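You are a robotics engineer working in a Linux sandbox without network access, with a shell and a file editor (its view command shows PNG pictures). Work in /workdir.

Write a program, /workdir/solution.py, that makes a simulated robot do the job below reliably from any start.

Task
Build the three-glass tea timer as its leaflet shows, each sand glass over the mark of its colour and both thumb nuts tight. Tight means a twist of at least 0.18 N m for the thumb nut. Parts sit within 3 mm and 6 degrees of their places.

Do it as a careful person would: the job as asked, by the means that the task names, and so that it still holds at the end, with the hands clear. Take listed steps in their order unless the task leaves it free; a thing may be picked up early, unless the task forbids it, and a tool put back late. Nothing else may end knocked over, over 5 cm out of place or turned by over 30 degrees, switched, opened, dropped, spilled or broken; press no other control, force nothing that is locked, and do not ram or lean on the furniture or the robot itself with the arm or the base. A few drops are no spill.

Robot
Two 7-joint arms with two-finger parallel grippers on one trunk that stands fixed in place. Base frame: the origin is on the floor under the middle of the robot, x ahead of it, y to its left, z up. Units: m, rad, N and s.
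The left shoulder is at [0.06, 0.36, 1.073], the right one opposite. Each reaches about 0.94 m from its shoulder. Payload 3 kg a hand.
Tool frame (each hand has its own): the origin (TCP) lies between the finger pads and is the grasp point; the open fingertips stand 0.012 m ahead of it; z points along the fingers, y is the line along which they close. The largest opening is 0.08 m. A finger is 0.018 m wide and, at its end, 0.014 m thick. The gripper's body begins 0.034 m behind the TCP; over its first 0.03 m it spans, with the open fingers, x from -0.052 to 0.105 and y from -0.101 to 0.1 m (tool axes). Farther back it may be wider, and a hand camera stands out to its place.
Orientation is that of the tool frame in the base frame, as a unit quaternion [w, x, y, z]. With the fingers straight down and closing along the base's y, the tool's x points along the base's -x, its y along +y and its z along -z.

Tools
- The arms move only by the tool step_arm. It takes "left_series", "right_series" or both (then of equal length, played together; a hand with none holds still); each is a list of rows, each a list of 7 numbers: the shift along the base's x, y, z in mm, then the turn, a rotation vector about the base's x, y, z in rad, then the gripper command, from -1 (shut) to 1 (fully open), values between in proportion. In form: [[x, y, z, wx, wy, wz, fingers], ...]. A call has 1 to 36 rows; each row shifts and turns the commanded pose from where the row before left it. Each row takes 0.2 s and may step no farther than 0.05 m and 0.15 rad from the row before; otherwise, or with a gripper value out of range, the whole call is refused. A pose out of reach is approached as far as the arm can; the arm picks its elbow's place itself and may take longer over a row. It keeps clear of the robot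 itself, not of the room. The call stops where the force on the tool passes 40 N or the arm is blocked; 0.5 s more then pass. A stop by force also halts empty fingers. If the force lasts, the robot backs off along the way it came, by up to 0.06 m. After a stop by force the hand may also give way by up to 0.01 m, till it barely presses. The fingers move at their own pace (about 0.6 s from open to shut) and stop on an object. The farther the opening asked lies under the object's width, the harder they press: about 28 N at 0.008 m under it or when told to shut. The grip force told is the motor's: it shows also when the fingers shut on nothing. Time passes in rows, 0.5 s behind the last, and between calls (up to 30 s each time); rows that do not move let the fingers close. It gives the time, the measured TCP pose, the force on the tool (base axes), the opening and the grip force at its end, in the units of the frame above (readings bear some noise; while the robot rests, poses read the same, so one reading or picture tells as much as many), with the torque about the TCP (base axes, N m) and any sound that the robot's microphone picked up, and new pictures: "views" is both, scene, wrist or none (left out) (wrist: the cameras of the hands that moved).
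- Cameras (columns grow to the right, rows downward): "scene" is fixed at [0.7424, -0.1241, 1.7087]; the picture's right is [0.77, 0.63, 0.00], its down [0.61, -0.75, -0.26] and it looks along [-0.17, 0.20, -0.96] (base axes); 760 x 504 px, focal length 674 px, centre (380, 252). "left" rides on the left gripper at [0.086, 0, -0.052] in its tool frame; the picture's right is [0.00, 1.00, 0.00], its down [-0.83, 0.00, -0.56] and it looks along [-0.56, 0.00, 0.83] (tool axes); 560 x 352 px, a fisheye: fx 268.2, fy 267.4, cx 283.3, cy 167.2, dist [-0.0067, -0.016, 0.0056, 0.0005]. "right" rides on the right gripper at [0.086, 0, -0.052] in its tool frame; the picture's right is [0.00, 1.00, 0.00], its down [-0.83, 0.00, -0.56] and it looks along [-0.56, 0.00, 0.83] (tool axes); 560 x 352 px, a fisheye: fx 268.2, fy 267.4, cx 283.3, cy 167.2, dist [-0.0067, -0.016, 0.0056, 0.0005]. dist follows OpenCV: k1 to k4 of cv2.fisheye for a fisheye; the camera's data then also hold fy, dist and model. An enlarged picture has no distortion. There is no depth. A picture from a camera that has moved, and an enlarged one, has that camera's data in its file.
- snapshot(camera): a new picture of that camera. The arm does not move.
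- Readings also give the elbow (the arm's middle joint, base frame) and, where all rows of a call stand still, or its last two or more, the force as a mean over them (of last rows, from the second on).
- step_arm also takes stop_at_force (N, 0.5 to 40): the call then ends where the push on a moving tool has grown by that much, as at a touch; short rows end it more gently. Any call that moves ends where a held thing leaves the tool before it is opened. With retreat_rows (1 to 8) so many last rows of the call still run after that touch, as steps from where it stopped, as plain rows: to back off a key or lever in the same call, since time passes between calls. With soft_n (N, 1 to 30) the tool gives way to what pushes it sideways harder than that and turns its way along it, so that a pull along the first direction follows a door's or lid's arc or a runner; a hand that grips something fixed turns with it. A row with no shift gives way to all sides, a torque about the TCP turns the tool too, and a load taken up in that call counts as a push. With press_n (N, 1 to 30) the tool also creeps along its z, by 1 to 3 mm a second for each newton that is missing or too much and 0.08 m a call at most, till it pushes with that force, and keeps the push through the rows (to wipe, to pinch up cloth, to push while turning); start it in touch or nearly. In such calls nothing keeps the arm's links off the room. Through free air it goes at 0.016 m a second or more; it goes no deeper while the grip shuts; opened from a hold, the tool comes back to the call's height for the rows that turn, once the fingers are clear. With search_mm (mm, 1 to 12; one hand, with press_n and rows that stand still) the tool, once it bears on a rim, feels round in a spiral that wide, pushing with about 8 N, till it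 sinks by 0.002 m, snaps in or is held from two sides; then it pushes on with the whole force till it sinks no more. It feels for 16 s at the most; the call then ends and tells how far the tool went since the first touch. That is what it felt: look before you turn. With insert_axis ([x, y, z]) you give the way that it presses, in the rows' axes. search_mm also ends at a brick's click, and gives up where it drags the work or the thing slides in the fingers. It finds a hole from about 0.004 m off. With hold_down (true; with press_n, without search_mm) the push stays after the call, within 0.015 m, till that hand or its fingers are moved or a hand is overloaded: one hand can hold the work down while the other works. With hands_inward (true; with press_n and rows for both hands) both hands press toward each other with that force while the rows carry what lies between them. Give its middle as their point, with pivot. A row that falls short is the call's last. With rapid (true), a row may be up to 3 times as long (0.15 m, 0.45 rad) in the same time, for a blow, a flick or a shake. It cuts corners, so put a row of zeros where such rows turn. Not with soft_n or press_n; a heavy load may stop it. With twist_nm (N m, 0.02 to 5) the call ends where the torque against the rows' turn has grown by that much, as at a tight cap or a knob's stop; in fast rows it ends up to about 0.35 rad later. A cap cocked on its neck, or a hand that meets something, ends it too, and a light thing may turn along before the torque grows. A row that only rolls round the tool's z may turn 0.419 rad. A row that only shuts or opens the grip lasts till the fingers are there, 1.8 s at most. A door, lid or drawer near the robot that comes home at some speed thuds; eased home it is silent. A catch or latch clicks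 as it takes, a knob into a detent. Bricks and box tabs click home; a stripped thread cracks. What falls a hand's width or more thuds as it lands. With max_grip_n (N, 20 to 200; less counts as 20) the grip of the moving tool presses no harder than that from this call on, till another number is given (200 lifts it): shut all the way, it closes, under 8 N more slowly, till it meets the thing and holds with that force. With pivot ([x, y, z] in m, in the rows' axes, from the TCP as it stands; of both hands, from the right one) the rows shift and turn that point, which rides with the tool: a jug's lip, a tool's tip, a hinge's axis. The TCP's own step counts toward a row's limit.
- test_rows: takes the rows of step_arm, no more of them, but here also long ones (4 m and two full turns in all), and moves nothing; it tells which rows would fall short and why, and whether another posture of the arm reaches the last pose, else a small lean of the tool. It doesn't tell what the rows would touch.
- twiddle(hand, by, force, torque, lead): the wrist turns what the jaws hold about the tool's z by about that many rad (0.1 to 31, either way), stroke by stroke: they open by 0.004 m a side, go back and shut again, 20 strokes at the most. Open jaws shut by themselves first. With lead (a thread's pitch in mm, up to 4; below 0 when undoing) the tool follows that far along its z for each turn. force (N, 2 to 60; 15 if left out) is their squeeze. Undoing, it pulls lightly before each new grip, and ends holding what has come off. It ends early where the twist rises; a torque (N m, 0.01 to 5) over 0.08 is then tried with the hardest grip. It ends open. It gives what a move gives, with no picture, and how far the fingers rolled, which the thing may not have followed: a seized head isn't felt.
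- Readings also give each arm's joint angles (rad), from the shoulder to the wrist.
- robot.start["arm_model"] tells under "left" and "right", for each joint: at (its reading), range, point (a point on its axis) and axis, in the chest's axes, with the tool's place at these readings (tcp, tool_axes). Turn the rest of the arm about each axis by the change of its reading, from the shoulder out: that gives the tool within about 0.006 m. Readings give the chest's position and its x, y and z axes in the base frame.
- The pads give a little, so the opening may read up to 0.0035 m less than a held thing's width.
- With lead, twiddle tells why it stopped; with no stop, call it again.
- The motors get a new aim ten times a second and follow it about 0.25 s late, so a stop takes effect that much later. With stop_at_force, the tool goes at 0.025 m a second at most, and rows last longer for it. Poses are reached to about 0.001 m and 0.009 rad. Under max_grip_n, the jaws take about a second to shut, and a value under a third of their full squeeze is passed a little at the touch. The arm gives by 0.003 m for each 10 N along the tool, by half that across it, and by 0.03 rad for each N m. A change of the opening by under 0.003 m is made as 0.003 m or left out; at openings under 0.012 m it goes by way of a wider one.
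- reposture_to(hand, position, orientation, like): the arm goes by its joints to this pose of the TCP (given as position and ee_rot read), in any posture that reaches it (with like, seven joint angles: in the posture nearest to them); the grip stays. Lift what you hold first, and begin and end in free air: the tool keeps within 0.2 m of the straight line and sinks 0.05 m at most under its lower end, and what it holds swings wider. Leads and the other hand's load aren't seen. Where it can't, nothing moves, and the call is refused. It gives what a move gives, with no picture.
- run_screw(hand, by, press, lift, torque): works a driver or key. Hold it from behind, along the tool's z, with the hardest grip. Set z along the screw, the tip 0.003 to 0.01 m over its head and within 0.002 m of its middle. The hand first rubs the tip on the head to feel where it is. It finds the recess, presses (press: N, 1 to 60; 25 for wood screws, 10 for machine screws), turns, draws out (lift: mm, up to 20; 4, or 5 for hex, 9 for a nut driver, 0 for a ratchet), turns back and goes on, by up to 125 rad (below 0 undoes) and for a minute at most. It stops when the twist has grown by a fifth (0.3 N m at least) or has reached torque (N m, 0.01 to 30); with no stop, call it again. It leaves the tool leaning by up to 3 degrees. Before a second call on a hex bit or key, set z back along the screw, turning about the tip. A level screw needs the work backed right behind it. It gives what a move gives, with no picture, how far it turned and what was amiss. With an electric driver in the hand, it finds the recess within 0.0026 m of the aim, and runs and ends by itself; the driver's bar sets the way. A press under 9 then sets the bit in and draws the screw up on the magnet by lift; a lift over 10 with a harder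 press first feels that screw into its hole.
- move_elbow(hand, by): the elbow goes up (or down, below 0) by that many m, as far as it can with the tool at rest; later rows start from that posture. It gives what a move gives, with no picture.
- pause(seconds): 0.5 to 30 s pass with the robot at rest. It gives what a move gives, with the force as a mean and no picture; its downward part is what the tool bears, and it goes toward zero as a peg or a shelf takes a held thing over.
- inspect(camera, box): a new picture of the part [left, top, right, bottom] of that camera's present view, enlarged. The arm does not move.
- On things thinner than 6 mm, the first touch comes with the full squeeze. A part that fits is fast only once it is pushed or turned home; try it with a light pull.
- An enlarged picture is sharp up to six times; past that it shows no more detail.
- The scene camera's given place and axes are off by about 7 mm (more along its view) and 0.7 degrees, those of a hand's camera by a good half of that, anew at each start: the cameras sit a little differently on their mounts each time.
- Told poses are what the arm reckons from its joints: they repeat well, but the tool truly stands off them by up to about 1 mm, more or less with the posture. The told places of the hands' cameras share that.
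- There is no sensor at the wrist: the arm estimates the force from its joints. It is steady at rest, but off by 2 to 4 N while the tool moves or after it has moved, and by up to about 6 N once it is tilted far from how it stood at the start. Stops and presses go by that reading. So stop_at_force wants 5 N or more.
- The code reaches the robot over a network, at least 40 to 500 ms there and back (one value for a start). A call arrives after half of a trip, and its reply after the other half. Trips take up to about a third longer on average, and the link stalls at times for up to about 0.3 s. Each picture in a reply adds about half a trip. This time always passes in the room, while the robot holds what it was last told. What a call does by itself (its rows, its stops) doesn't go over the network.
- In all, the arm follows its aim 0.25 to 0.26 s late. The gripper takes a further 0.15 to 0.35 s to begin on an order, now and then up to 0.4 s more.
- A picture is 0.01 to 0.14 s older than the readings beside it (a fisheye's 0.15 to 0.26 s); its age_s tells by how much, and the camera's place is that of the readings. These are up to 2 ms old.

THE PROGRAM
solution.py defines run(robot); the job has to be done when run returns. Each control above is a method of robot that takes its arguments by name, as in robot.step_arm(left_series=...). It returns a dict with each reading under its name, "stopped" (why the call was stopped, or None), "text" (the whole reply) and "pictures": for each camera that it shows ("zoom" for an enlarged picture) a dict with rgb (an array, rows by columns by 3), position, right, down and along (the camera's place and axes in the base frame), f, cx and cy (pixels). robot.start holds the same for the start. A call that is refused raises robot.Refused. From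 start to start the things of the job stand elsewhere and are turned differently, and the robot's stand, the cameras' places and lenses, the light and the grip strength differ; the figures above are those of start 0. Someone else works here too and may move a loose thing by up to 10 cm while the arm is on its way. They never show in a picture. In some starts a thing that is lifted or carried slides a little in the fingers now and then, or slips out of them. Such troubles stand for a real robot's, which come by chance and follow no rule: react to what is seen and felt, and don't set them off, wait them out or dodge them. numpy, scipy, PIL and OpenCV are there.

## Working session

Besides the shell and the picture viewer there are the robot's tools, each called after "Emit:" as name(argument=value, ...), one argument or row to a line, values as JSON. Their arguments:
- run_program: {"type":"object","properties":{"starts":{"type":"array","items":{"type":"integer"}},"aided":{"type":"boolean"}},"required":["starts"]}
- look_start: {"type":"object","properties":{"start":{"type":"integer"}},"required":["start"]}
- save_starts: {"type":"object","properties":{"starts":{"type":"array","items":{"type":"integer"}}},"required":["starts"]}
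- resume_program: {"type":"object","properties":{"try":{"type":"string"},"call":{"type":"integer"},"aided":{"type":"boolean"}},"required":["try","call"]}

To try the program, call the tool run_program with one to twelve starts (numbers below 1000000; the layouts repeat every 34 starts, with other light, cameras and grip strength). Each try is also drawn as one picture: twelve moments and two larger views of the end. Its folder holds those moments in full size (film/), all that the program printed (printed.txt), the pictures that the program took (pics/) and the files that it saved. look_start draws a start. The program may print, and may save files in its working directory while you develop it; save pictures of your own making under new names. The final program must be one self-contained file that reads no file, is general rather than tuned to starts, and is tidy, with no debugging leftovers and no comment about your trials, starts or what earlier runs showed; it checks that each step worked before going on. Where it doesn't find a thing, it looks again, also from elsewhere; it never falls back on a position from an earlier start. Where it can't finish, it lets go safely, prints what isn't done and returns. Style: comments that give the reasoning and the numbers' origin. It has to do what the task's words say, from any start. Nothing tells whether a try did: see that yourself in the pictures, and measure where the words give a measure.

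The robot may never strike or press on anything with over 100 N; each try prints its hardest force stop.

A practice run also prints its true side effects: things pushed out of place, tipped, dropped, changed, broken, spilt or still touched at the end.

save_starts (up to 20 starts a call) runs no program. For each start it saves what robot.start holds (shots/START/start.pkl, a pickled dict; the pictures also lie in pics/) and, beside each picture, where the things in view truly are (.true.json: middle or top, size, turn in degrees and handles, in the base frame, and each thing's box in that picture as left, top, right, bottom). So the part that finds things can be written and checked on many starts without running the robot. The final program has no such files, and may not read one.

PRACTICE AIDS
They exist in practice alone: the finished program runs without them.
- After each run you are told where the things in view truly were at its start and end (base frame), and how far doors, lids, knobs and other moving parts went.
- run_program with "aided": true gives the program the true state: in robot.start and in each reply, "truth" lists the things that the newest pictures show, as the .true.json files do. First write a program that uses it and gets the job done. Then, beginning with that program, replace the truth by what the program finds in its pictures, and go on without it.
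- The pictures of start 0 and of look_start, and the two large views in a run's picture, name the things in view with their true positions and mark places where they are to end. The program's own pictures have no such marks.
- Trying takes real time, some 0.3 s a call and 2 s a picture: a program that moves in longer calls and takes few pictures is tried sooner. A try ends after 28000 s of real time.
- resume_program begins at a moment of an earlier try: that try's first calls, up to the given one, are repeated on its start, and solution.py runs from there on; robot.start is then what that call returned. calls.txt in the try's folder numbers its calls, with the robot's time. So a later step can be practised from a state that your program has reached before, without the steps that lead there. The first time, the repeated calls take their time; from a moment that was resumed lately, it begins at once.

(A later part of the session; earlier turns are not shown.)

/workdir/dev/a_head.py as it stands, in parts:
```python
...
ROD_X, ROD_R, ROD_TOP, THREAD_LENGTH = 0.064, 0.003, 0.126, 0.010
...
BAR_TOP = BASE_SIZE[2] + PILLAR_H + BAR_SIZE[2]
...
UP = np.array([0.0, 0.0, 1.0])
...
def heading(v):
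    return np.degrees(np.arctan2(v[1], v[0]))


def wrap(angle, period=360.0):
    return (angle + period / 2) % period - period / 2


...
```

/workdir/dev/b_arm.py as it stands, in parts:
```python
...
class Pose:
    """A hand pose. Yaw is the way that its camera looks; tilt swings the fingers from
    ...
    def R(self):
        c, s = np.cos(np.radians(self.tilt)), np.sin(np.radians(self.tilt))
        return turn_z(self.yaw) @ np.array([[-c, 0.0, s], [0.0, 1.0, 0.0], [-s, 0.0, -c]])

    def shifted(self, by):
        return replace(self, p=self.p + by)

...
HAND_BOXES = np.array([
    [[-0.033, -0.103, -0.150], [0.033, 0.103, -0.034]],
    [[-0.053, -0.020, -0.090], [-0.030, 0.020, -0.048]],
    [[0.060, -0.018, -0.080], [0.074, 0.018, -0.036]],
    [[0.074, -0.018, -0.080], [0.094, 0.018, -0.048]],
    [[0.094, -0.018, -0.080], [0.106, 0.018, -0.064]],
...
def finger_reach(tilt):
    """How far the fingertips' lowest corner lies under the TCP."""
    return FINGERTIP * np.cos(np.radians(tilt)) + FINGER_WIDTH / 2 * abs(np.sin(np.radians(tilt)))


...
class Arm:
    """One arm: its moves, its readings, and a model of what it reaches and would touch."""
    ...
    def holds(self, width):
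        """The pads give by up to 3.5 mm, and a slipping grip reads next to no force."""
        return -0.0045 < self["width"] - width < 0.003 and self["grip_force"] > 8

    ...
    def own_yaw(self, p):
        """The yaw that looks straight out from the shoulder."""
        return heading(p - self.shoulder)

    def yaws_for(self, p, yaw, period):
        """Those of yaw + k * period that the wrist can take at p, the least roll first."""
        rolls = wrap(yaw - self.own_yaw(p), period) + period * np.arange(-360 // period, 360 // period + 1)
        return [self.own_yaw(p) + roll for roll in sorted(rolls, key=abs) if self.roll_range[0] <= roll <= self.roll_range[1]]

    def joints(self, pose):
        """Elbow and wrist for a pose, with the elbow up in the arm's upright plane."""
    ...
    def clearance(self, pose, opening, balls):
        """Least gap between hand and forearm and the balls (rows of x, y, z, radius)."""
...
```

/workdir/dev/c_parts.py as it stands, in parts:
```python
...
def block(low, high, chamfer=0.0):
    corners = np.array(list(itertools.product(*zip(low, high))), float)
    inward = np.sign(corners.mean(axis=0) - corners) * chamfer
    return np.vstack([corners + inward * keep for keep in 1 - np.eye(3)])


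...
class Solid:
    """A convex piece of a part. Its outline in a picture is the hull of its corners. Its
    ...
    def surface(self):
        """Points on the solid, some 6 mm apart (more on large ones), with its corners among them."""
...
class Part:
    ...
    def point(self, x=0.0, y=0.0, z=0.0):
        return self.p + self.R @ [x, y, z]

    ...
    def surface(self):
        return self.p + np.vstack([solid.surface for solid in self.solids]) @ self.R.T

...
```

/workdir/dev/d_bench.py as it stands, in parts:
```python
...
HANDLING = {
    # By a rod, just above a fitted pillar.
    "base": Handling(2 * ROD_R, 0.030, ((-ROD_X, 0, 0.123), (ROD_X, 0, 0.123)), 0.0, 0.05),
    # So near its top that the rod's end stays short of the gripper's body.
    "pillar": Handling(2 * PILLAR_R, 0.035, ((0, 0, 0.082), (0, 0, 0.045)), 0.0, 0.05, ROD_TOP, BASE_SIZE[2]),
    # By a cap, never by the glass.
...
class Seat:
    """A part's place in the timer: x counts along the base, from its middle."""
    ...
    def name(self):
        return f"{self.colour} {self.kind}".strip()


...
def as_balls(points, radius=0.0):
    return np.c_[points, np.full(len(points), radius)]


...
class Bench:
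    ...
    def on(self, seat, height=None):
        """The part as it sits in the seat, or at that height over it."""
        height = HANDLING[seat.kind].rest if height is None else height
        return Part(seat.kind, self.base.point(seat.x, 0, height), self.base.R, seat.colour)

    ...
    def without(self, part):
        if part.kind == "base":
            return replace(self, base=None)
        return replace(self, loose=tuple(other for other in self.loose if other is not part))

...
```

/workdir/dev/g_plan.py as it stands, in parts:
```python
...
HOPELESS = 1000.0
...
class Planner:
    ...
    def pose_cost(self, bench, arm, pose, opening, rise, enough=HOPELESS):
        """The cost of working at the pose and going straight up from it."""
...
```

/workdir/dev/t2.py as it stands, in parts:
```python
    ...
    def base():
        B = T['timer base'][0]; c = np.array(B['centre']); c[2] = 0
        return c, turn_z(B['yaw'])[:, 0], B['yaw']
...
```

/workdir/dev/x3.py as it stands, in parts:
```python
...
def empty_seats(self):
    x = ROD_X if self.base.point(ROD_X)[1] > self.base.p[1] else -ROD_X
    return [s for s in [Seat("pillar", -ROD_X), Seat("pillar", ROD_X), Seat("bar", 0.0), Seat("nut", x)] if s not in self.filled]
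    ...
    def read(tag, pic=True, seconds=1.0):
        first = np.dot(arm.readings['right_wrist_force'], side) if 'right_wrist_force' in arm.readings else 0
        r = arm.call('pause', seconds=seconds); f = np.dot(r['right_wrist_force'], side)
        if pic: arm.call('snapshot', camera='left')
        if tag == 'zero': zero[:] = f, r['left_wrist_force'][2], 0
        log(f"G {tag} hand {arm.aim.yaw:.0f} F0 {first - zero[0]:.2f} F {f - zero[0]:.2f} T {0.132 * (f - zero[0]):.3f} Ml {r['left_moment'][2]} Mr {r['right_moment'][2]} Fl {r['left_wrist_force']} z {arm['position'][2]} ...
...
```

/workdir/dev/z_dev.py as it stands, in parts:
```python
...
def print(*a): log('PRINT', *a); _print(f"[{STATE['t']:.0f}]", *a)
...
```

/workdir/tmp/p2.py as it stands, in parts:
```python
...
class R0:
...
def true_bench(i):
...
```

```bash
cd /workdir; for s in 0 34 102 170; do echo == $s; grep -E "G (zero|again|A )" runs/021_start$s/log.txt | awk '{for(i=1;i<=NF;i++){if($i=="F0")a=$(i+1); if($i=="F")b=$(i+1); if($i=="rel")r=$(i+1); if($i=="byaw")y=$(i+1)}; printf "%s:%s/%s@%s,%s ", $4,a,b,r,y}'; echo; done; cat tmp/p3.py tmp/p4.py
```

```text
== 0
zero:-1.00/0.00@-134.0,-92.0 again:0.00/0.00@-134.0,-92.0 A:0.00/0.00@-152.0,-92.0 A:-0.10/-0.10@-170.0,-92.0 A:0.10/0.20@172.0,-92.0 A:0.20/0.10@154.0,-92.0 A:0.20/0.20@151.0,-92.0 A:0.20/0.20@148.0,-92.0 A:0.20/0.20@145.0,-92.0 A:0.20/0.10@142.0,-92.0 A:0.20/0.10@139.0,-92.0 A:0.10/0.20@136.0,-92.0 A:-0.20/-0.20@134.0,-93.0 A:-0.10/0.00@132.0,-94.0 A:-0.29/-0.30@129.0,-94.0 A:-0.40/-0.40@126.0,-94.0 A:-0.50/-0.40@123.0,-94.0 A:-0.80/-0.50@120.0,-94.0 A:-0.79/-0.40@117.0,-94.0 A:-0.49/-0.40@114.0,-94.0 A:-0.89/-0.29@111.0,-94.0 A:-0.90/-0.80@108.0,-94.0 A:-1.09/-0.39@106.0,-94.0 A:-1.19/-0.79@103.0,-94.0 A:-1.19/-0.90@100.0,-94.0 A:-1.40/-0.79@97.0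,-94.0 A:-1.40/-1.00@94.0,-94.0 A:-1.30/-0.79@91.0,-94.0 zero:0.50/0.00@91.0,-94.0 zero:0.00/0.00@91.0,-94.0 
== 34
zero:0.11/0.00@-124.0,-95.0 again:0.00/0.10@-124.0,-95.0 A:0.21/0.10@-142.0,-95.0 A:0.10/0.10@-160.0,-95.0 A:0.32/0.41@-178.0,-95.0 A:0.31/0.31@164.0,-95.0 A:0.03/0.30@163.0,-96.0 A:0.41/0.41@159.0,-96.0 A:0.02/0.22@156.0,-96.0 A:0.32/0.12@153.0,-96.0 A:0.10/0.10@150.0,-96.0 A:-0.27/-0.08@147.0,-96.0 A:-0.38/-0.21@144.0,-96.0 A:-0.37/-0.17@140.0,-95.0 A:-0.48/-0.29@138.0,-96.0 A:-0.20/-0.31@135.0,-96.0 A:-0.49/-0.50@132.0,-96.0 A:-0.90/-0.51@129.0,-96.0 A:-0.70/-0.81@127.0,-96.0 A:-0.90/-0.91@124.0,-96.0 A:-1.11/-0.92@120.0,-96.0 A:-1.00/-0.70@118.0,-96.0 A:-1.01/-0.67@113.0,-95.0 A:-1.08/-0.89@112.0,-96.0 A:-1.30/-0.81@109.0,-96.0 A:-1.66/-0.89@106.0,-96.0 A:-1.30/-0.91@103.0,-96.0 A:-1.29/-0.90@100.0,-96.0 zero:0.43/0.00@100.0,-96.0 zero:0.82/0.00@100.0,-96.0 zero:0.51/0.00@100.0,-96.0 zero:0.70/0.00@100.0,-96.0 zero:0.00/0.00@100.0,-96.0 
== 102
zero:0.78/0.00@-138.0,-88.0 again:0.00/0.10@-138.0,-88.0 A:0.10/0.00@-157.0,-88.0 A:0.20/0.30@-174.0,-88.0 A:0.08/0.18@168.0,-88.0 A:0.30/0.20@150.0,-88.0 A:0.20/0.10@147.0,-88.0 A:0.20/0.10@144.0,-88.0 A:0.40/0.20@141.0,-88.0 A:0.19/0.19@138.0,-88.0 A:0.21/0.30@135.0,-88.0 A:-0.49/-0.39@133.0,-89.0 A:-0.40/-0.20@130.0,-89.0 A:-0.49/-0.39@127.0,-89.0 A:-0.49/-0.29@124.0,-89.0 A:-0.80/-0.20@121.0,-89.0 A:-0.60/-0.50@118.0,-89.0 A:-0.70/-0.39@115.0,-89.0 A:-0.88/-0.48@112.0,-89.0 A:-1.02/-0.41@109.0,-89.0 A:-1.01/-0.89@106.0,-89.0 A:-1.29/-0.80@103.0,-89.0 A:-1.00/-0.61@101.0,-89.0 A:-1.11/-1.01@98.0,-89.0 A:-1.40/-0.81@97.0,-89.0 A:-1.31/-0.92@95.0,-89.0 A:-1.13/-0.61@95.0,-89.0 A:-1.31/-0.73@93.0,-89.0 zero:0.30/0.00@93.0,-89.0 zero:0.69/0.00@93.0,-89.0 zero:0.10/0.00@93.0,-89.0 
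== 170
zero:-0.44/0.00@-137.0,-87.0 again:0.00/-0.01@-137.0,-87.0 A:0.09/-0.01@-155.0,-87.0 A:0.00/-0.11@-173.0,-87.0 A:-0.11/-0.10@169.0,-87.0 A:0.00/-0.11@151.0,-87.0 A:-0.11/-0.11@148.0,-87.0 A:-0.01/-0.01@145.0,-87.0 A:-0.01/-0.11@142.0,-87.0 A:-0.10/-0.10@139.0,-87.0 A:-0.11/0.00@136.0,-87.0 A:-0.10/-0.10@133.0,-87.0 A:-0.11/-0.09@130.0,-87.0 A:-0.40/-0.60@128.0,-88.0 A:-0.80/-0.50@125.0,-88.0 A:-0.70/-0.60@122.0,-88.0 A:-0.90/-0.70@119.0,-88.0 A:-1.19/-0.99@116.0,-88.0 A:-0.99/-0.90@113.0,-88.0 A:-1.10/-0.89@110.0,-88.0 A:-1.29/-1.09@107.0,-88.0 A:-1.28/-0.98@104.0,-88.0 A:-1.50/-0.99@101.0,-88.0 A:-1.18/-1.19@98.0,-88.0 A:-1.59/-0.69@95.0,-88.0 A:-1.39/-0.98@92.0,-88.0 A:-1.51/-1.22@89.0,-88.0 A:-2.21/-1.28@86.0,-88.0 zero:0.48/0.00@86.0,-88.0 zero:0.98/0.00@86.0,-88.0 zero:0.97/0.00@86.0,-88.0 
exec(open('/workdir/tmp/p2.py').read().split("if __name__")[0])
rng=np.random.default_rng(int(sys.argv[1]))
def fm2(m): return 'X' if m.arm is None else f"{m.arm.name[0]}{m.part.kind[:2]}{'' if m.seat else '>%d'%m.target.lean}({m.pick.tilt:.0f}/{m.place.tilt:.0f}):{m.cost:.1f}"
for i in map(int,sys.argv[2:]):
    r=R0(i); arms=[Arm(r,'left'),Arm(r,'right')]; pl=Planner(arms); arms[0].strength=arms[1].strength=25; pl.active=arms[0]; b=true_bench(i)
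    while b.empty_seats():
        m=pl.step(b)[0]
        if m.arm is None: print(i,'stuck'); break
        if m.seat and (m.seat.x<=0 and m.seat.x!=-POCKET_X or m.seat.kind=='nut'):
            k=m.part.kind
            for lean in {'pillar':[90],'glass':[90],'bar':[0,180],'nut':[180,90]}[k][-1 if k=='bar' else 0:]:
                rest=b.without(m.part)
                for _ in range(200):
                    s=rng.uniform(); p=(s*m.part.p+(1-s)*b.base.p)+np.r_[rng.normal(0,0.03,2),0]
                    q=replace(m.part,p=p).resting(0.73,lean,rng.uniform(0,360))
                    if rest.room_at(q.surface()).min()>0.003: break
                else: continue
                bb=rest.plus(q); t=time.time(); ms=pl.route(bb,q,m.seat)
                print(i,q.name,lean,q.middle.round(2),f'{heading(q.R[:,2]):.0f} room {rest.room_at(q.surface()).min():.3f}',' '.join(fm2(x) for x in ms),f'{time.time()-t:.0f}s',flush=True)
        b=m.done_on(b); pl.active=m.arm
exec(open('/workdir/tmp/p2.py').read().split("if __name__")[0])
def why(pl,bench,arm,pose,opening,rise):
    ends=pose,pose.shifted(up(rise)); st=[arm.stretch(e) for e in ends]
    o=[]
    if min(st)<LEAST_STRETCH: o.append('near')
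    if max(st)>FULL_STRETCH: o.append(f'far{max(st):.2f}')
    if not all(arm.wrist_fits(e) for e in ends): o.append('wrist')
    if not all(arm.elbow_fits(e) for e in ends): o.append('elbow')
    c=arm.clearance(pose,opening,bench.balls)
    if c<=0: o.append(f'clear{c*1000:.0f}')
    if arm.lowest_point(pose)-bench.table-0.003<=0: o.append('low')
    if pose.p[2]-finger_reach(pose.tilt)<=bench.table+0.001: o.append('tip')
    return o
def explain(pl,b,q,lean):
    rest=b.without(q); tg=pl.places(b,q,8,lean)
    seen=set()
    for cost,taken,load in grips(q,tg[0],b.table):
        for arm in pl.arms:
            for pose in poses_for(arm,load,taken):
                key=(arm.name,round(pose.yaw),round(pose.tilt),tuple(load.p.round(3)))
                if key in seen or pose.tilt<-51 or pose.tilt>29: continue
                seen.add(key)
                w=why(pl,rest,arm,pose,HANDLING[q.kind].opening,lift_of(q))
                if arm.clearance(pose,HANDLING[q.kind].opening,as_balls(taken.surface()))<0.004: w.append('self')
                ok=[pl.best_pose(rest,arm,load,t,0.05,HOPELESS)[0] for t in tg] if not w else [0]
                print('  ',arm.name,f'yaw {pose.yaw:.0f} tilt {pose.tilt:.0f} up {upright_tilt(load):.0f}',w,f'{min(ok):.1f}')
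if __name__=='__main__':
    i,name,x,y,lean,yaw,new=sys.argv[1:]
    i=int(i); r=R0(i); arms=[Arm(r,'left'),Arm(r,'right')]; pl=Planner(arms); arms[0].strength=arms[1].strength=25; pl.active=arms[0]; b=true_bench(i)
    while True:
        m=pl.step(b)[0]
        if m.part.name==name: break
        b=m.done_on(b)
    q=replace(m.part,p=np.array([float(x),float(y),0.73])).resting(0.73,float(lean),float(yaw)); b=b.without(m.part).plus(q)
    print(b.base.p,b.base.yaw); explain(pl,b,q,float(new))
```

```bash
cd /workdir; cp -r dev old/dev_ctx4; cat > tmp/q1.py <<'EOF'
exec(open('/workdir/tmp/p2.py').read().split("if __name__")[0])
HAND_SURFACE=np.vstack([Solid(block(*box),'').surface[::3] for box in HAND_BOXES])
def arm_balls(self,pose):
    elbow,wrist=self.joints(pose)
    behind=pose.p-np.outer(np.linspace(0.16,0.26,4),pose.R[:,2])
    return np.vstack([as_balls(pose.p+HAND_SURFACE@pose.R.T,0.004),as_balls(behind,0.052),as_balls(np.linspace(wrist,elbow,9),0.085)])
def stop_pose(bench,arm,seat,yaw,tilt):
    out=-np.sign(seat.x)*bench.base.R[:,0]; side=np.cross(out,UP)
    bar=as_balls(bench.on(Seat('bar',0.0)).surface(),0.002)
    pose=Pose(bench.base.point(-seat.x*1.05,0,BAR_TOP-0.013+finger_reach(tilt))+side*0.03,yaw,tilt)
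    while arm.clearance(pose,0,bar)<0.002: pose=pose.shifted(side*0.002)
    return pose
def tightening(pl,bench,seat,arm,other,verbose=False):
    others=bench.without(bench.base)
    p=bench.on(seat).p+HANDLING['nut'].holds[0]
    yaws=arm.own_yaw(p)+np.arange(arm.roll_range[1],arm.roll_range[0]-1,-15)
    poses=[Pose(p,y) for y in yaws]
    costs=np.array([pl.pose_cost(others,arm,q,0.042,0.03) for q in poses])
    if costs.min()>=HOPELESS: return HOPELESS,'nut'
    best=HOPELESS,'stop'; out=heading(-np.sign(seat.x)*bench.base.R[:,0])
    for tilt in (-60,-45,-30,30,45):
        for yaw in other.yaws_for(p,out,30):
            d=wrap(yaw-out+180*(tilt>0))
            if abs(d)>91: continue
            pose=stop_pose(bench,other,seat,yaw,tilt)
            c=pl.pose_cost(others,other,pose,0.0,0.05)
            if c>=best[0]: continue
            balls=arm_balls(other,pose)
            cc=costs+np.array([HOPELESS*(arm.clearance(q,0.042,balls)<0.012) for q in poses])
            for i in range(len(cc)):
                for j in range(i+4,len(cc)):
                    t=c+cc[i:j+1].max()+200/(15*(j-i))+abs(d)/200
                    if t<best[0]: best=t,f'{arm.name[0]} w{15*(j-i)} d{d:.0f} t{tilt}'
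    return best
if __name__=='__main__':
  for i in map(int,sys.argv[1:]) if len(sys.argv)>1 else range(34):
    r=R0(i); arms=[Arm(r,'left'),Arm(r,'right')]; pl=Planner(arms); arms[0].strength=arms[1].strength=25; pl.active=arms[0]; b=true_bench(i); t=time.time()
    b=replace(b,filled=tuple(b.empty_seats()),loose=())
    o=f'{i:2d} ({b.base.p[0]:.2f},{b.base.p[1]:.2f},{wrap(b.base.yaw,180):.0f}) '
    for x in (-ROD_X,ROD_X):
        res=[tightening(pl,b,Seat('nut',x),a,o_) for a,o_ in (arms,arms[::-1])]
        o+=' | '+'; '.join(f'{c:.1f} {w}' if c<HOPELESS else w for c,w in res)
    print(o,f'{time.time()-t:.0f}s',flush=True)
EOF
OMP_NUM_THREADS=1 python3 tmp/q1.py
```

```text
 0 (0.62,0.02,-87)  | 0.9 l w270 d0 t45; stop | stop; 0.8 r w300 d0 t45 2s
 1 (0.78,0.17,-2)  | nut; nut | stop; nut 0s
 2 (0.62,-0.05,-44)  | 0.8 l w300 d0 t-60; stop | stop; 2.2 r w105 d-30 t30 2s
 3 (0.44,0.15,3)  | 1.5 l w165 d-30 t-60; stop | 1.2 l w195 d0 t-60; stop 1s
 4 (0.67,0.05,-32)  | stop; 2.2 r w105 d-30 t30 | 1.1 l w270 d-30 t-60; stop 1s
 5 (0.62,0.10,-77)  | stop; 1.0 r w300 d0 t45 | 1.1 l w210 d0 t45; stop 2s
 6 (0.61,0.14,15)  | stop; stop | 1.1 l w240 d-30 t45; stop 1s
 7 (0.61,0.11,-14)  | 0.9 l w300 d0 t-60; 3.7 r w60 d-60 t30 | 1.7 l w210 d-30 t45; stop 1s
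 8 (0.56,0.07,70)  | 3.6 l w60 d30 t30; stop | stop; 0.9 r w300 d0 t45 2s
 9 (0.64,0.11,-9)  | 2.2 l w300 d0 t-60; 4.5 r w60 d-60 t30 | 3.1 l w75 d-60 t45; stop 1s
10 (0.62,0.01,-74)  | stop; 1.0 r w300 d-30 t45 | 0.9 l w285 d0 t45; stop 2s
11 (0.64,0.08,26)  | 2.4 l w105 d-60 t-60; 3.1 r w105 d30 t-60 | stop; stop 1s
12 (0.79,-0.01,-81)  | nut; 1.7 r w300 d0 t45 | 2.6 l w105 d30 t-60; nut 1s
13 (0.64,0.00,-68)  | 0.9 l w300 d0 t45; stop | stop; 1.0 r w300 d-30 t45 2s
14 (0.73,0.10,-30)  | 2.6 l w90 d-60 t45; stop | stop; nut 1s
15 (0.78,0.16,2)  | stop; nut | nut; nut 0s
16 (0.41,0.19,2)  | 1.4 l w165 d0 t-60; stop | nut; stop 1s
17 (0.61,0.03,-7)  | 1.4 l w285 d-30 t45; stop | stop; stop 1s
18 (0.64,0.04,12)  | 4.9 l w75 d-60 t45; stop | 1.0 l w300 d-30 t45; 2.2 r w105 d30 t-60 1s
19 (0.67,0.09,58)  | stop; nut | stop; 1.0 r w300 d0 t45 1s
20 (0.63,-0.05,-81)  | stop; 0.9 r w255 d0 t45 | 0.8 l w300 d0 t45; stop 2s
21 (0.71,0.07,-1)  | stop; nut | stop; stop 1s
22 (0.77,0.07,12)  | nut; nut | stop; stop 0s
23 (0.37,0.10,12)  | 1.3 l w195 d-30 t-60; stop | 1.2 l w180 d0 t-60; 0.8 r w300 d0 t-60 1s
24 (0.65,-0.02,-5)  | stop; stop | 2.3 l w105 d-60 t-60; stop 1s
25 (0.51,0.05,89)  | stop; 0.9 r w300 d0 t45 | 2.8 l w75 d0 t30; stop 2s
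26 (0.70,0.11,-88)  | stop; 1.0 r w300 d0 t45 | 1.0 l w240 d0 t45; nut 1s
27 (0.53,0.06,-67)  | 1.1 l w210 d0 t45; stop | stop; stop 1s
28 (0.77,0.13,89)  | 0.9 l w285 d0 t45; nut | stop; nut 1s
29 (0.62,0.07,-89)  | 1.0 l w225 d0 t45; stop | stop; 0.8 r w300 d0 t45 2s
30 (0.61,0.06,-77)  | stop; stop | 1.0 l w240 d0 t45; stop 2s
31 (0.61,0.07,-39)  | 1.0 l w225 d0 t-60; stop | stop; 2.2 r w105 d-30 t30 2s
32 (0.64,0.07,-53)  | 1.0 l w240 d0 t-60; stop | stop; 1.0 r w300 d-30 t45 2s
33 (0.79,0.08,-23)  | nut; nut | stop; nut 0s
```

```bash
cd /workdir; grep -v "^\[.*find " runs/019_start3/log.txt | cut -c1-220 | tail -22; grep -v "^\[.*find " runs/019_start27/log.txt | cut -c1-220 | awk '/^\[(1[5-9][0-9]|2[0-9][0-9]|3[0-6][0-9]) /' | head -50; tail -12 runs/019_start3/calls.txt | cut -c1-200; grep -h "take_stock (" runs/019*/log.txt runs/02*/log.txt | cut -c1-60 | awk '{print $4,$5}' | sort | uniq -c
```

```text
[90 #59] base_move left base [0.4393 0.155  0.7299] lean 0 -> (array([0.5   , 0.084 , 0.7299]), 0) tilt 0>0 yaw -87>30 cost 0.1 cpu 48
[90 #59] > pick left base [0.4393 0.155  0.7299] lean 0 -> (array([0.5   , 0.084 , 0.7299]), 0) tilt 0>0 yaw -87>30 cost 0.1
[126 #62]    fit1 pick base 0.71 d [-0.   0.5  0.3] r [ 0.  0. -0.] err [-0.8  0.4  0.2] 0.4
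[130 #64] lower 0.0500 missing 0.0000 at [0.376, 0.1513, 0.8525] F [0.4, -1.2, 0.9] 
[133 #68] settle miss [ 0.   0.2 -0. ] [-0.1  0.1 -0. ] 
[136 #70]    stop left [0.3761, 0.1507, 0.8891] [2.8, 0.0, -1.2] stopped in row 6 (left hand): the held thing left the tool; the comman
[136 #70] PRINT Looking again: the base is not in the fingers.
[136 #70] > take_stock 
[142 #73]    reposture left [0.5601, 0.2205, 1.1496] [0.164, -0.131, 0.103, 2.016, 0.016, 1.258, 0.262] [0.0978, 0.345, 1.397]
[155 #84]    reposture left [0.56, 0.2202, 1.1503] [0.316, -0.131, -0.04, 2.014, -0.007, 1.26, 0.278] [0.1001, 0.351, 1.3969]
[170 #95] PRINT me.process_time(); r = f(self, *a, **k); log(name, show(self, r, *a), f'cpu {time.process_time() - t0:.0f}' if time.process_time() - t0 > 3 else ''); return r
                                  ~^^^^^^^^^^^^^^^
  File "solution.py", line 2123, in g
    log('>', name, show(self, *a)); return f(self, *a, **k)
                                           ~^^^^^^^^^^^^^^^
  File "solution.py", line 1642, in take_stock
    base = survey.find_base(self.bench)
  File "solution.py", line 1122, in find_base
    timer, share = self.find(model, bench.base.yaw + np.arange(-90, 90, 6), (), **options)
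                                    ^^^^^^^^^^^^^^
AttributeError: 'NoneType' object has no attribute 'yaw'

[150 #66]    fit1 pick pillar 0.97 d [-2.6 -0.  -0.4] r [0. 0. 0.] err [-1.3 -0.2 -0.3]
[155 #68] lower 0.0500 missing 0.0000 at [0.7064, -0.0785, 0.824] F [-0.6, -0.2, -0.1] 
[158 #70] settle miss [ 0.  -0.   0.2] [0.  0.  0.2] 
[161 #72] pick (0.0147, 36.1) 
[161 #72] > fit_in 
[167 #75]    fit2 see_load pillar 0.96 d [ 0.2  0.2 -0.2] r [ 0.1 -0.2 -0. ] err [-1.1 -0.2 -0.7]
[167 #75]    fit3 see_timer base 0.85 d [0.3 0.2 0. ] r [0. 0. 0.] err [-1.4  0.5  0.1] 0.4
[170 #77] lower 0.0110 missing 0.0000 at [0.505, 0.1219, 0.9421] F [-0.9, 0.9, -1.3] 
[175 #81] settle miss [-0.1 -0.4 -0.4] [ 0.3  0.  -0.2] 
[176 #82] lower 0.0090 missing 0.0000 at [0.5051, 0.1228, 0.9334] F [-0.2, 0.1, -1.2] 
[182 #83]    stop right [0.5054, 0.1221, 0.8301] [-0.8, -0.4, 0.1] stopped in row 21 (right hand): the force on the tool changed by as mu
[184 #85]    stop right [0.5056, 0.1218, 0.8302] [-0.1, 1.1, -0.6] stopped in row 1 (right hand): the force on the tool changed by as muc
[184 #85] lower 0.1050 missing 0.0018 at [0.5056, 0.1218, 0.8302] F [-0.1, 1.1, -0.6] 
[189 #89]    fit4 see_timer base 0.79 d [-0.   0.3 -0.7] r [ 0.   0.  -0.5] err [-0.4  0.8 -0.6] -0.1
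[189 #89]    fit5 leave_seated pillar 0.94 d [ 0.2  0.1 -1.4] r [0.2 0.3 0. ] err [-0.8  0.7 -2. ]
[189 #89] > pick right pillar [ 0.7788 -0.0864  0.7871] lean 0 -> Seat(kind='pillar', x=0.064, colour='') tilt 0>0 yaw 15>38 cost 0.2
[195 #92]    fit6 pick pillar 0.97 d [-2.4 -0.5 -0.3] r [0. 0. 0.] err [-1.7  0.1 -0.2]
[200 #94] lower 0.0500 missing 0.0000 at [0.7764, -0.0864, 0.8242] F [0.3, 0.0, 1.0] 
[204 #98] settle miss [ 0.8 -0.   1. ] [-0.3  0.2 -0.1] 
[208 #100]    stop right [0.7759, -0.0859, 0.8668] [-1.1, 0.0, -0.3] stopped in row 7 (right hand): the held thing left the tool; the comma
[208 #100] PRINT Looking again: the pillar is not in the fingers.
[208 #100] > take_stock 
[216 #103]    reposture right [0.56, -0.2203, 1.1505] [0.284, -0.133, -0.01, 2.016, -0.003, 1.255, 0.276] [0.0989, -0.3498, 1.3968]
[235 #114]    reposture right [0.5594, -0.22, 1.1498] [0.314, -0.134, -0.037, 2.021, -0.007, 1.25, 0.276] [0.0979, -0.3511, 1.397]
[254 #125] take_stock ([25.8, 27.8], [('pillar', array([ 0.779, -0.087,  0.787]), 0, False, 'err [0.9 0.3 0.1]')]) cpu 19
[254 #125] > examine ('pillar', array([ 0.7789, -0.0867,  0.7871]), 0)
[277 #127]    reposture left [0.5601, 0.2201, 1.1505] [0.236, -0.134, 0.035, 2.019, 0.007, 1.25, 0.269] [0.098, 0.3481, 1.397]
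[301 #138]    rest7 pillar [ 0.7789 -0.0867  0.7871] lean 0 -> (array([ 0.7775, -0.0869,  0.7858]), 'lean 0', 'err [-0.5  0.1 -1.2]') cpu 3
[301 #138] base_move none 
[301 #138] > pick right pillar [ 0.7775 -0.0869  0.7858] lean 0 -> Seat(kind='pillar', x=0.064, colour='') tilt 0>0 yaw 14>38 cost 0.2
[312 #141]    fit8 pick pillar 0.97 d [-0.2  0.   0.1] r [0. 0. 0.] err [-0.7  0.2 -1.1]
[317 #143] lower 0.0500 missing 0.0000 at [0.778, -0.0858, 0.8232] F [-0.6, -0.9, 1.3] 
[321 #147] settle miss [-0.4 -0.   0.7] [0.1 0.1 0.1] 
[325 #149] pick (0.0141, 36.5) 
[325 #149] > fit_in 
[330 #152]    fit9 see_load pillar 0.97 d [-0.1  0.2  0.4] r [0.1 0.2 0. ] err [-1.1  0.3 -1. ]
[330 #152]    fit10 see_timer base 0.77 d [-0.2  0.6 -1. ] r [0. 0. 0.] err [-0.7  0.5 -0.9] -0.1
[334 #154] lower 0.0110 missing 0.0000 at [0.5549, 0.0038, 0.9402] F [-0.5, -0.7, -1.0] 
[338 #158] settle miss [ 0.1 -0.1 -0.9] [ 0.   0.1 -0.1] 
[340 #159] lower 0.0090 missing 0.0000 at [0.5547, 0.0042, 0.9325] F [-0.6, -0.2, -0.2] 
[345 #160] lower 0.1050 missing 0.0000 at [0.555, 0.0048, 0.8292] F [-1.1, -0.9, 2.8] 
[350 #164]    fit11 see_timer base 0.85 d [ 0.3  0.5 -0.1] r [ 0.  0. -0.] err [-0.4  1.  -1. ] -0.1
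[350 #164]    fit12 leave_seated pillar 0.92 d [ 0.1  0.1 -0.2] r [-0.1  0.1 -0. ] err [-0.3  0.2 -1.2]
[355 #167]    fit13 see_timer base 0.85 d [ 0.5 -0.1 -0.1] r [0.  0.  0.1] err [ 0.1  0.9 -1.2] -0.1
[355 #167] read_marks ('green', 'yellow', 'red') 
[355 #167] > pick right green glass [ 0.4461 -0.0762  0.7876] lean 0 -> Seat(kind='glass', x=-0.032, colour='green') tilt 0>0 yaw 45>83 cost 0.2
[360 #170]    fit14 pick green glass 0.66 d [-0.2 -0.2  0.1] r [0. 0. 0.] err [-1.1 -0.4  0.7]
[364 #172] lower 0.0500 missing 0.0000 at [0.4459, -0.0765, 0.8264] F [-0.7, -0.1, 0.5] 
[369 #176] settle miss [-0.5 -0.3  0.4] [-0.3  0.   0.1] 
84 155.4 s reposture_to
85 157.7 s step_arm
86 159.9 s step_arm
87 161.9 s step_arm
88 163.1 s pause
89 163.2 s snapshot
90 165.3 s step_arm
91 166.4 s pause
92 166.6 s snapshot
93 168.7 s step_arm
94 169.8 s pause
95 169.9 s snapshot
      1 ([14.0, 16.9],
      1 ([14.6, 14.9],
      2 ([16.2, 13.5],
      1 ([17.7, 17.7],
      1 ([18.6, 14.7],
     12 ([19.8, 22.7],
      2 ([22.1, 19.7],
      7 ([22.1, 20.1],
      1 ([22.1, 21.9],
      2 ([25.8, 27.8],
     11 ([27.7, 30.0],
      2 ([27.8, 27.8],
      7 ([27.9, 28.1],
      6 ([31.1, 33.8],
     10 ([31.9, 21.3],
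     13 ([31.9, 32.5],
      2 ([32.0, 21.2],
      2 ([34.9, 33.4],
```

View /workdir/runs/019_start3/film.png

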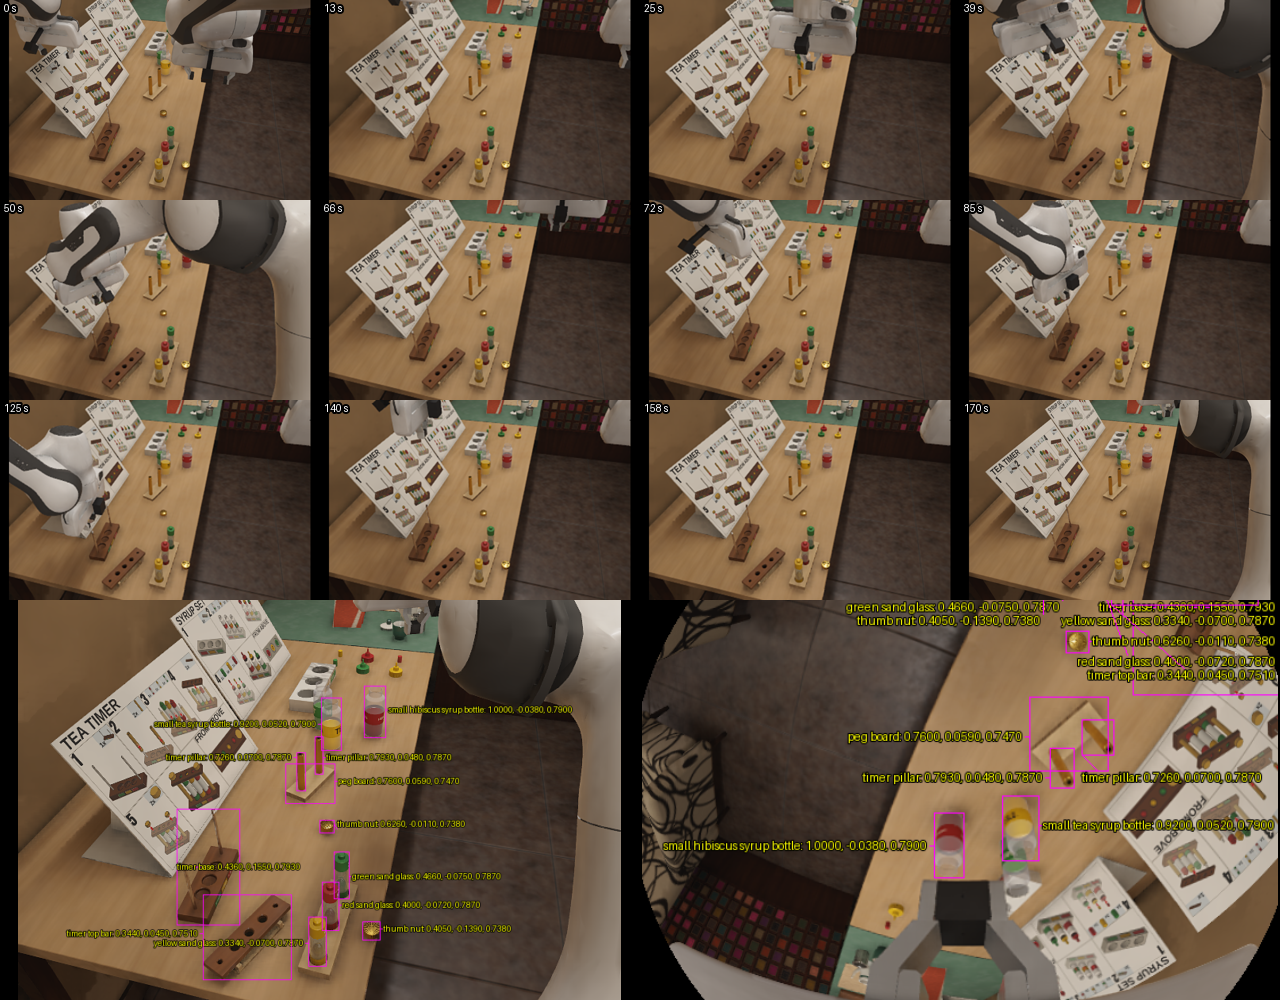

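```bash
cd /workdir; for s in 0 1 27; do echo == $s; grep -B4 -E "not in the fingers" runs/016_start$s/log.txt | cut -c1-210; done | head -70; for d in runs/019_start*; do echo $d $(grep -h -m1 "take_stock (" $d/log.txt | cut -c1-45); done
```

```text
== 0
[106 #54]    fit1 pick pillar 0.98 d [-0.1  0.3  0.3] r [0. 0. 0.] err [-1.6  0.1  0.5]
[110 #56] lower 0.0500 missing 0.0000 at [0.7657, 0.1494, 0.8257] F [-0.4, -0.2, 2.5] 
[113 #60] settle miss [ 0.2 -0.1  0.3] [-0.  -0.2 -0.2] 
[117 #62]    stop left [0.7675, 0.15, 0.8742] [-0.1, -0.7, 1.2] stopped in row 7 (left hand): the held thing left the tool; the comman
[117 #62] PRINT Looking again: the pillar is not in the fingers.
--
[180 #93] pick (0.014, 27.7) 
[180 #93] > fit_in 
[182 #94]    stop left [0.6733, 0.0201, 0.9666] [0.2, 0.1, 1.7] stopped in row 10 (left hand): the held thing left the tool; the comma
[182 #94]    text heard: thud
[182 #94] PRINT Looking again: the pillar is not in the fingers.
== 1
[374 #244] settle miss [ 0.1 -0.  -0.1] [ 0.  -0.1  0. ] 
[378 #246] pick (0.026, 28.9) 
[378 #246] > fit_in 
[379 #247]    stop left [0.5792, -0.0158, 0.8759] [-0.8, 1.3, 0.7] stopped in row 4 (left hand): the held thing left the tool; the comman
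[379 #247] PRINT Looking again: the nut is not in the fingers.
--
[1586 #1063] settle miss [-0.4  0.  -0.5] [-0.1 -0.1 -0. ] 
[1590 #1065] pick (0.0263, 28.8) 
[1590 #1065] > fit_in 
[1591 #1066]    stop right [0.6535, -0.0382, 0.8842] [0.7, 0.5, -1.7] stopped in row 4 (right hand): the held thing left the tool; the comma
[1591 #1066] PRINT Looking again: the nut is not in the fingers.
--
[1799 #1179] lower 0.0110 missing 0.0037 at [0.5893, 0.0802, 0.8764] F [-0.1, 1.8, -0.3] 
[1810 #1184]    fit188 start_nut base 0.83 d [0.1 0.3 0.6] r [ 0.1 -0.   0. ] err [-1.9 -0.4  0.4] 0.5
[1810 #1184] start_nut (np.False_, [0.5931, 0.0822, 0.8822]) 
[1814 #1186]    stop left [0.5927, 0.0819, 0.9096] [0.3, 1.8, -0.4] stopped in row 10 (left hand): the held thing left the tool; the comma
[1814 #1186] PRINT Looking again: the nut is not in the fingers.
== 27
[424 #227] settle miss [-0.2 -0.   0.2] [-0.3  0.1 -0. ] 
[428 #229] pick (0.0264, 35.9) 
[428 #229] > fit_in 
[430 #230]    stop right [0.6421, 0.066, 0.9008] [0.6, -0.1, -0.9] stopped in row 5 (right hand): the held thing left the tool; the comma
[430 #230] PRINT Looking again: the nut is not in the fingers.
--
[1911 #1061] lower 0.0110 missing 0.0045 at [0.4764, 0.0016, 0.8738] F [-1.1, -1.6, 0.9] 
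[1923 #1066]    fit139 start_nut base 0.83 d [ 0.2 -0.4  1.1] r [-0.1 -0.3  0.6] err [0.8 0.5 0.2] -0.5
[1923 #1066] start_nut (np.False_, [0.4829, 0.0025, 0.8795]) 
[1933 #1068]    stop left [0.4769, 0.0028, 0.9077] [-0.5, -1.4, 0.3] stopped in row 34 (left hand): the held thing left the tool; the comma
[1933 #1068] PRINT Looking again: the nut is not in the fingers.
runs/019_start0 [94 #59] take_stock ([22.1, 21.9], []) cpu 22
runs/019_start1 [91 #59] take_stock ([19.8, 22.7], []) cpu 24
runs/019_start15 [120 #59] take_stock ([16.2, 13.5], []) cpu 2
runs/019_start27 [108 #59] take_stock ([25.8, 27.8], []) cpu 2
runs/019_start3 [90 #59] take_stock ([18.6, 14.7], []) cpu 23
runs/019_start4 [102 #59] take_stock ([14.6, 14.9], []) cpu 2
runs/019_start70 [99 #59] take_stock ([14.0, 16.9], []) cpu 24
runs/019_start9 [96 #59] take_stock ([17.7, 17.7], []) cpu 24
```

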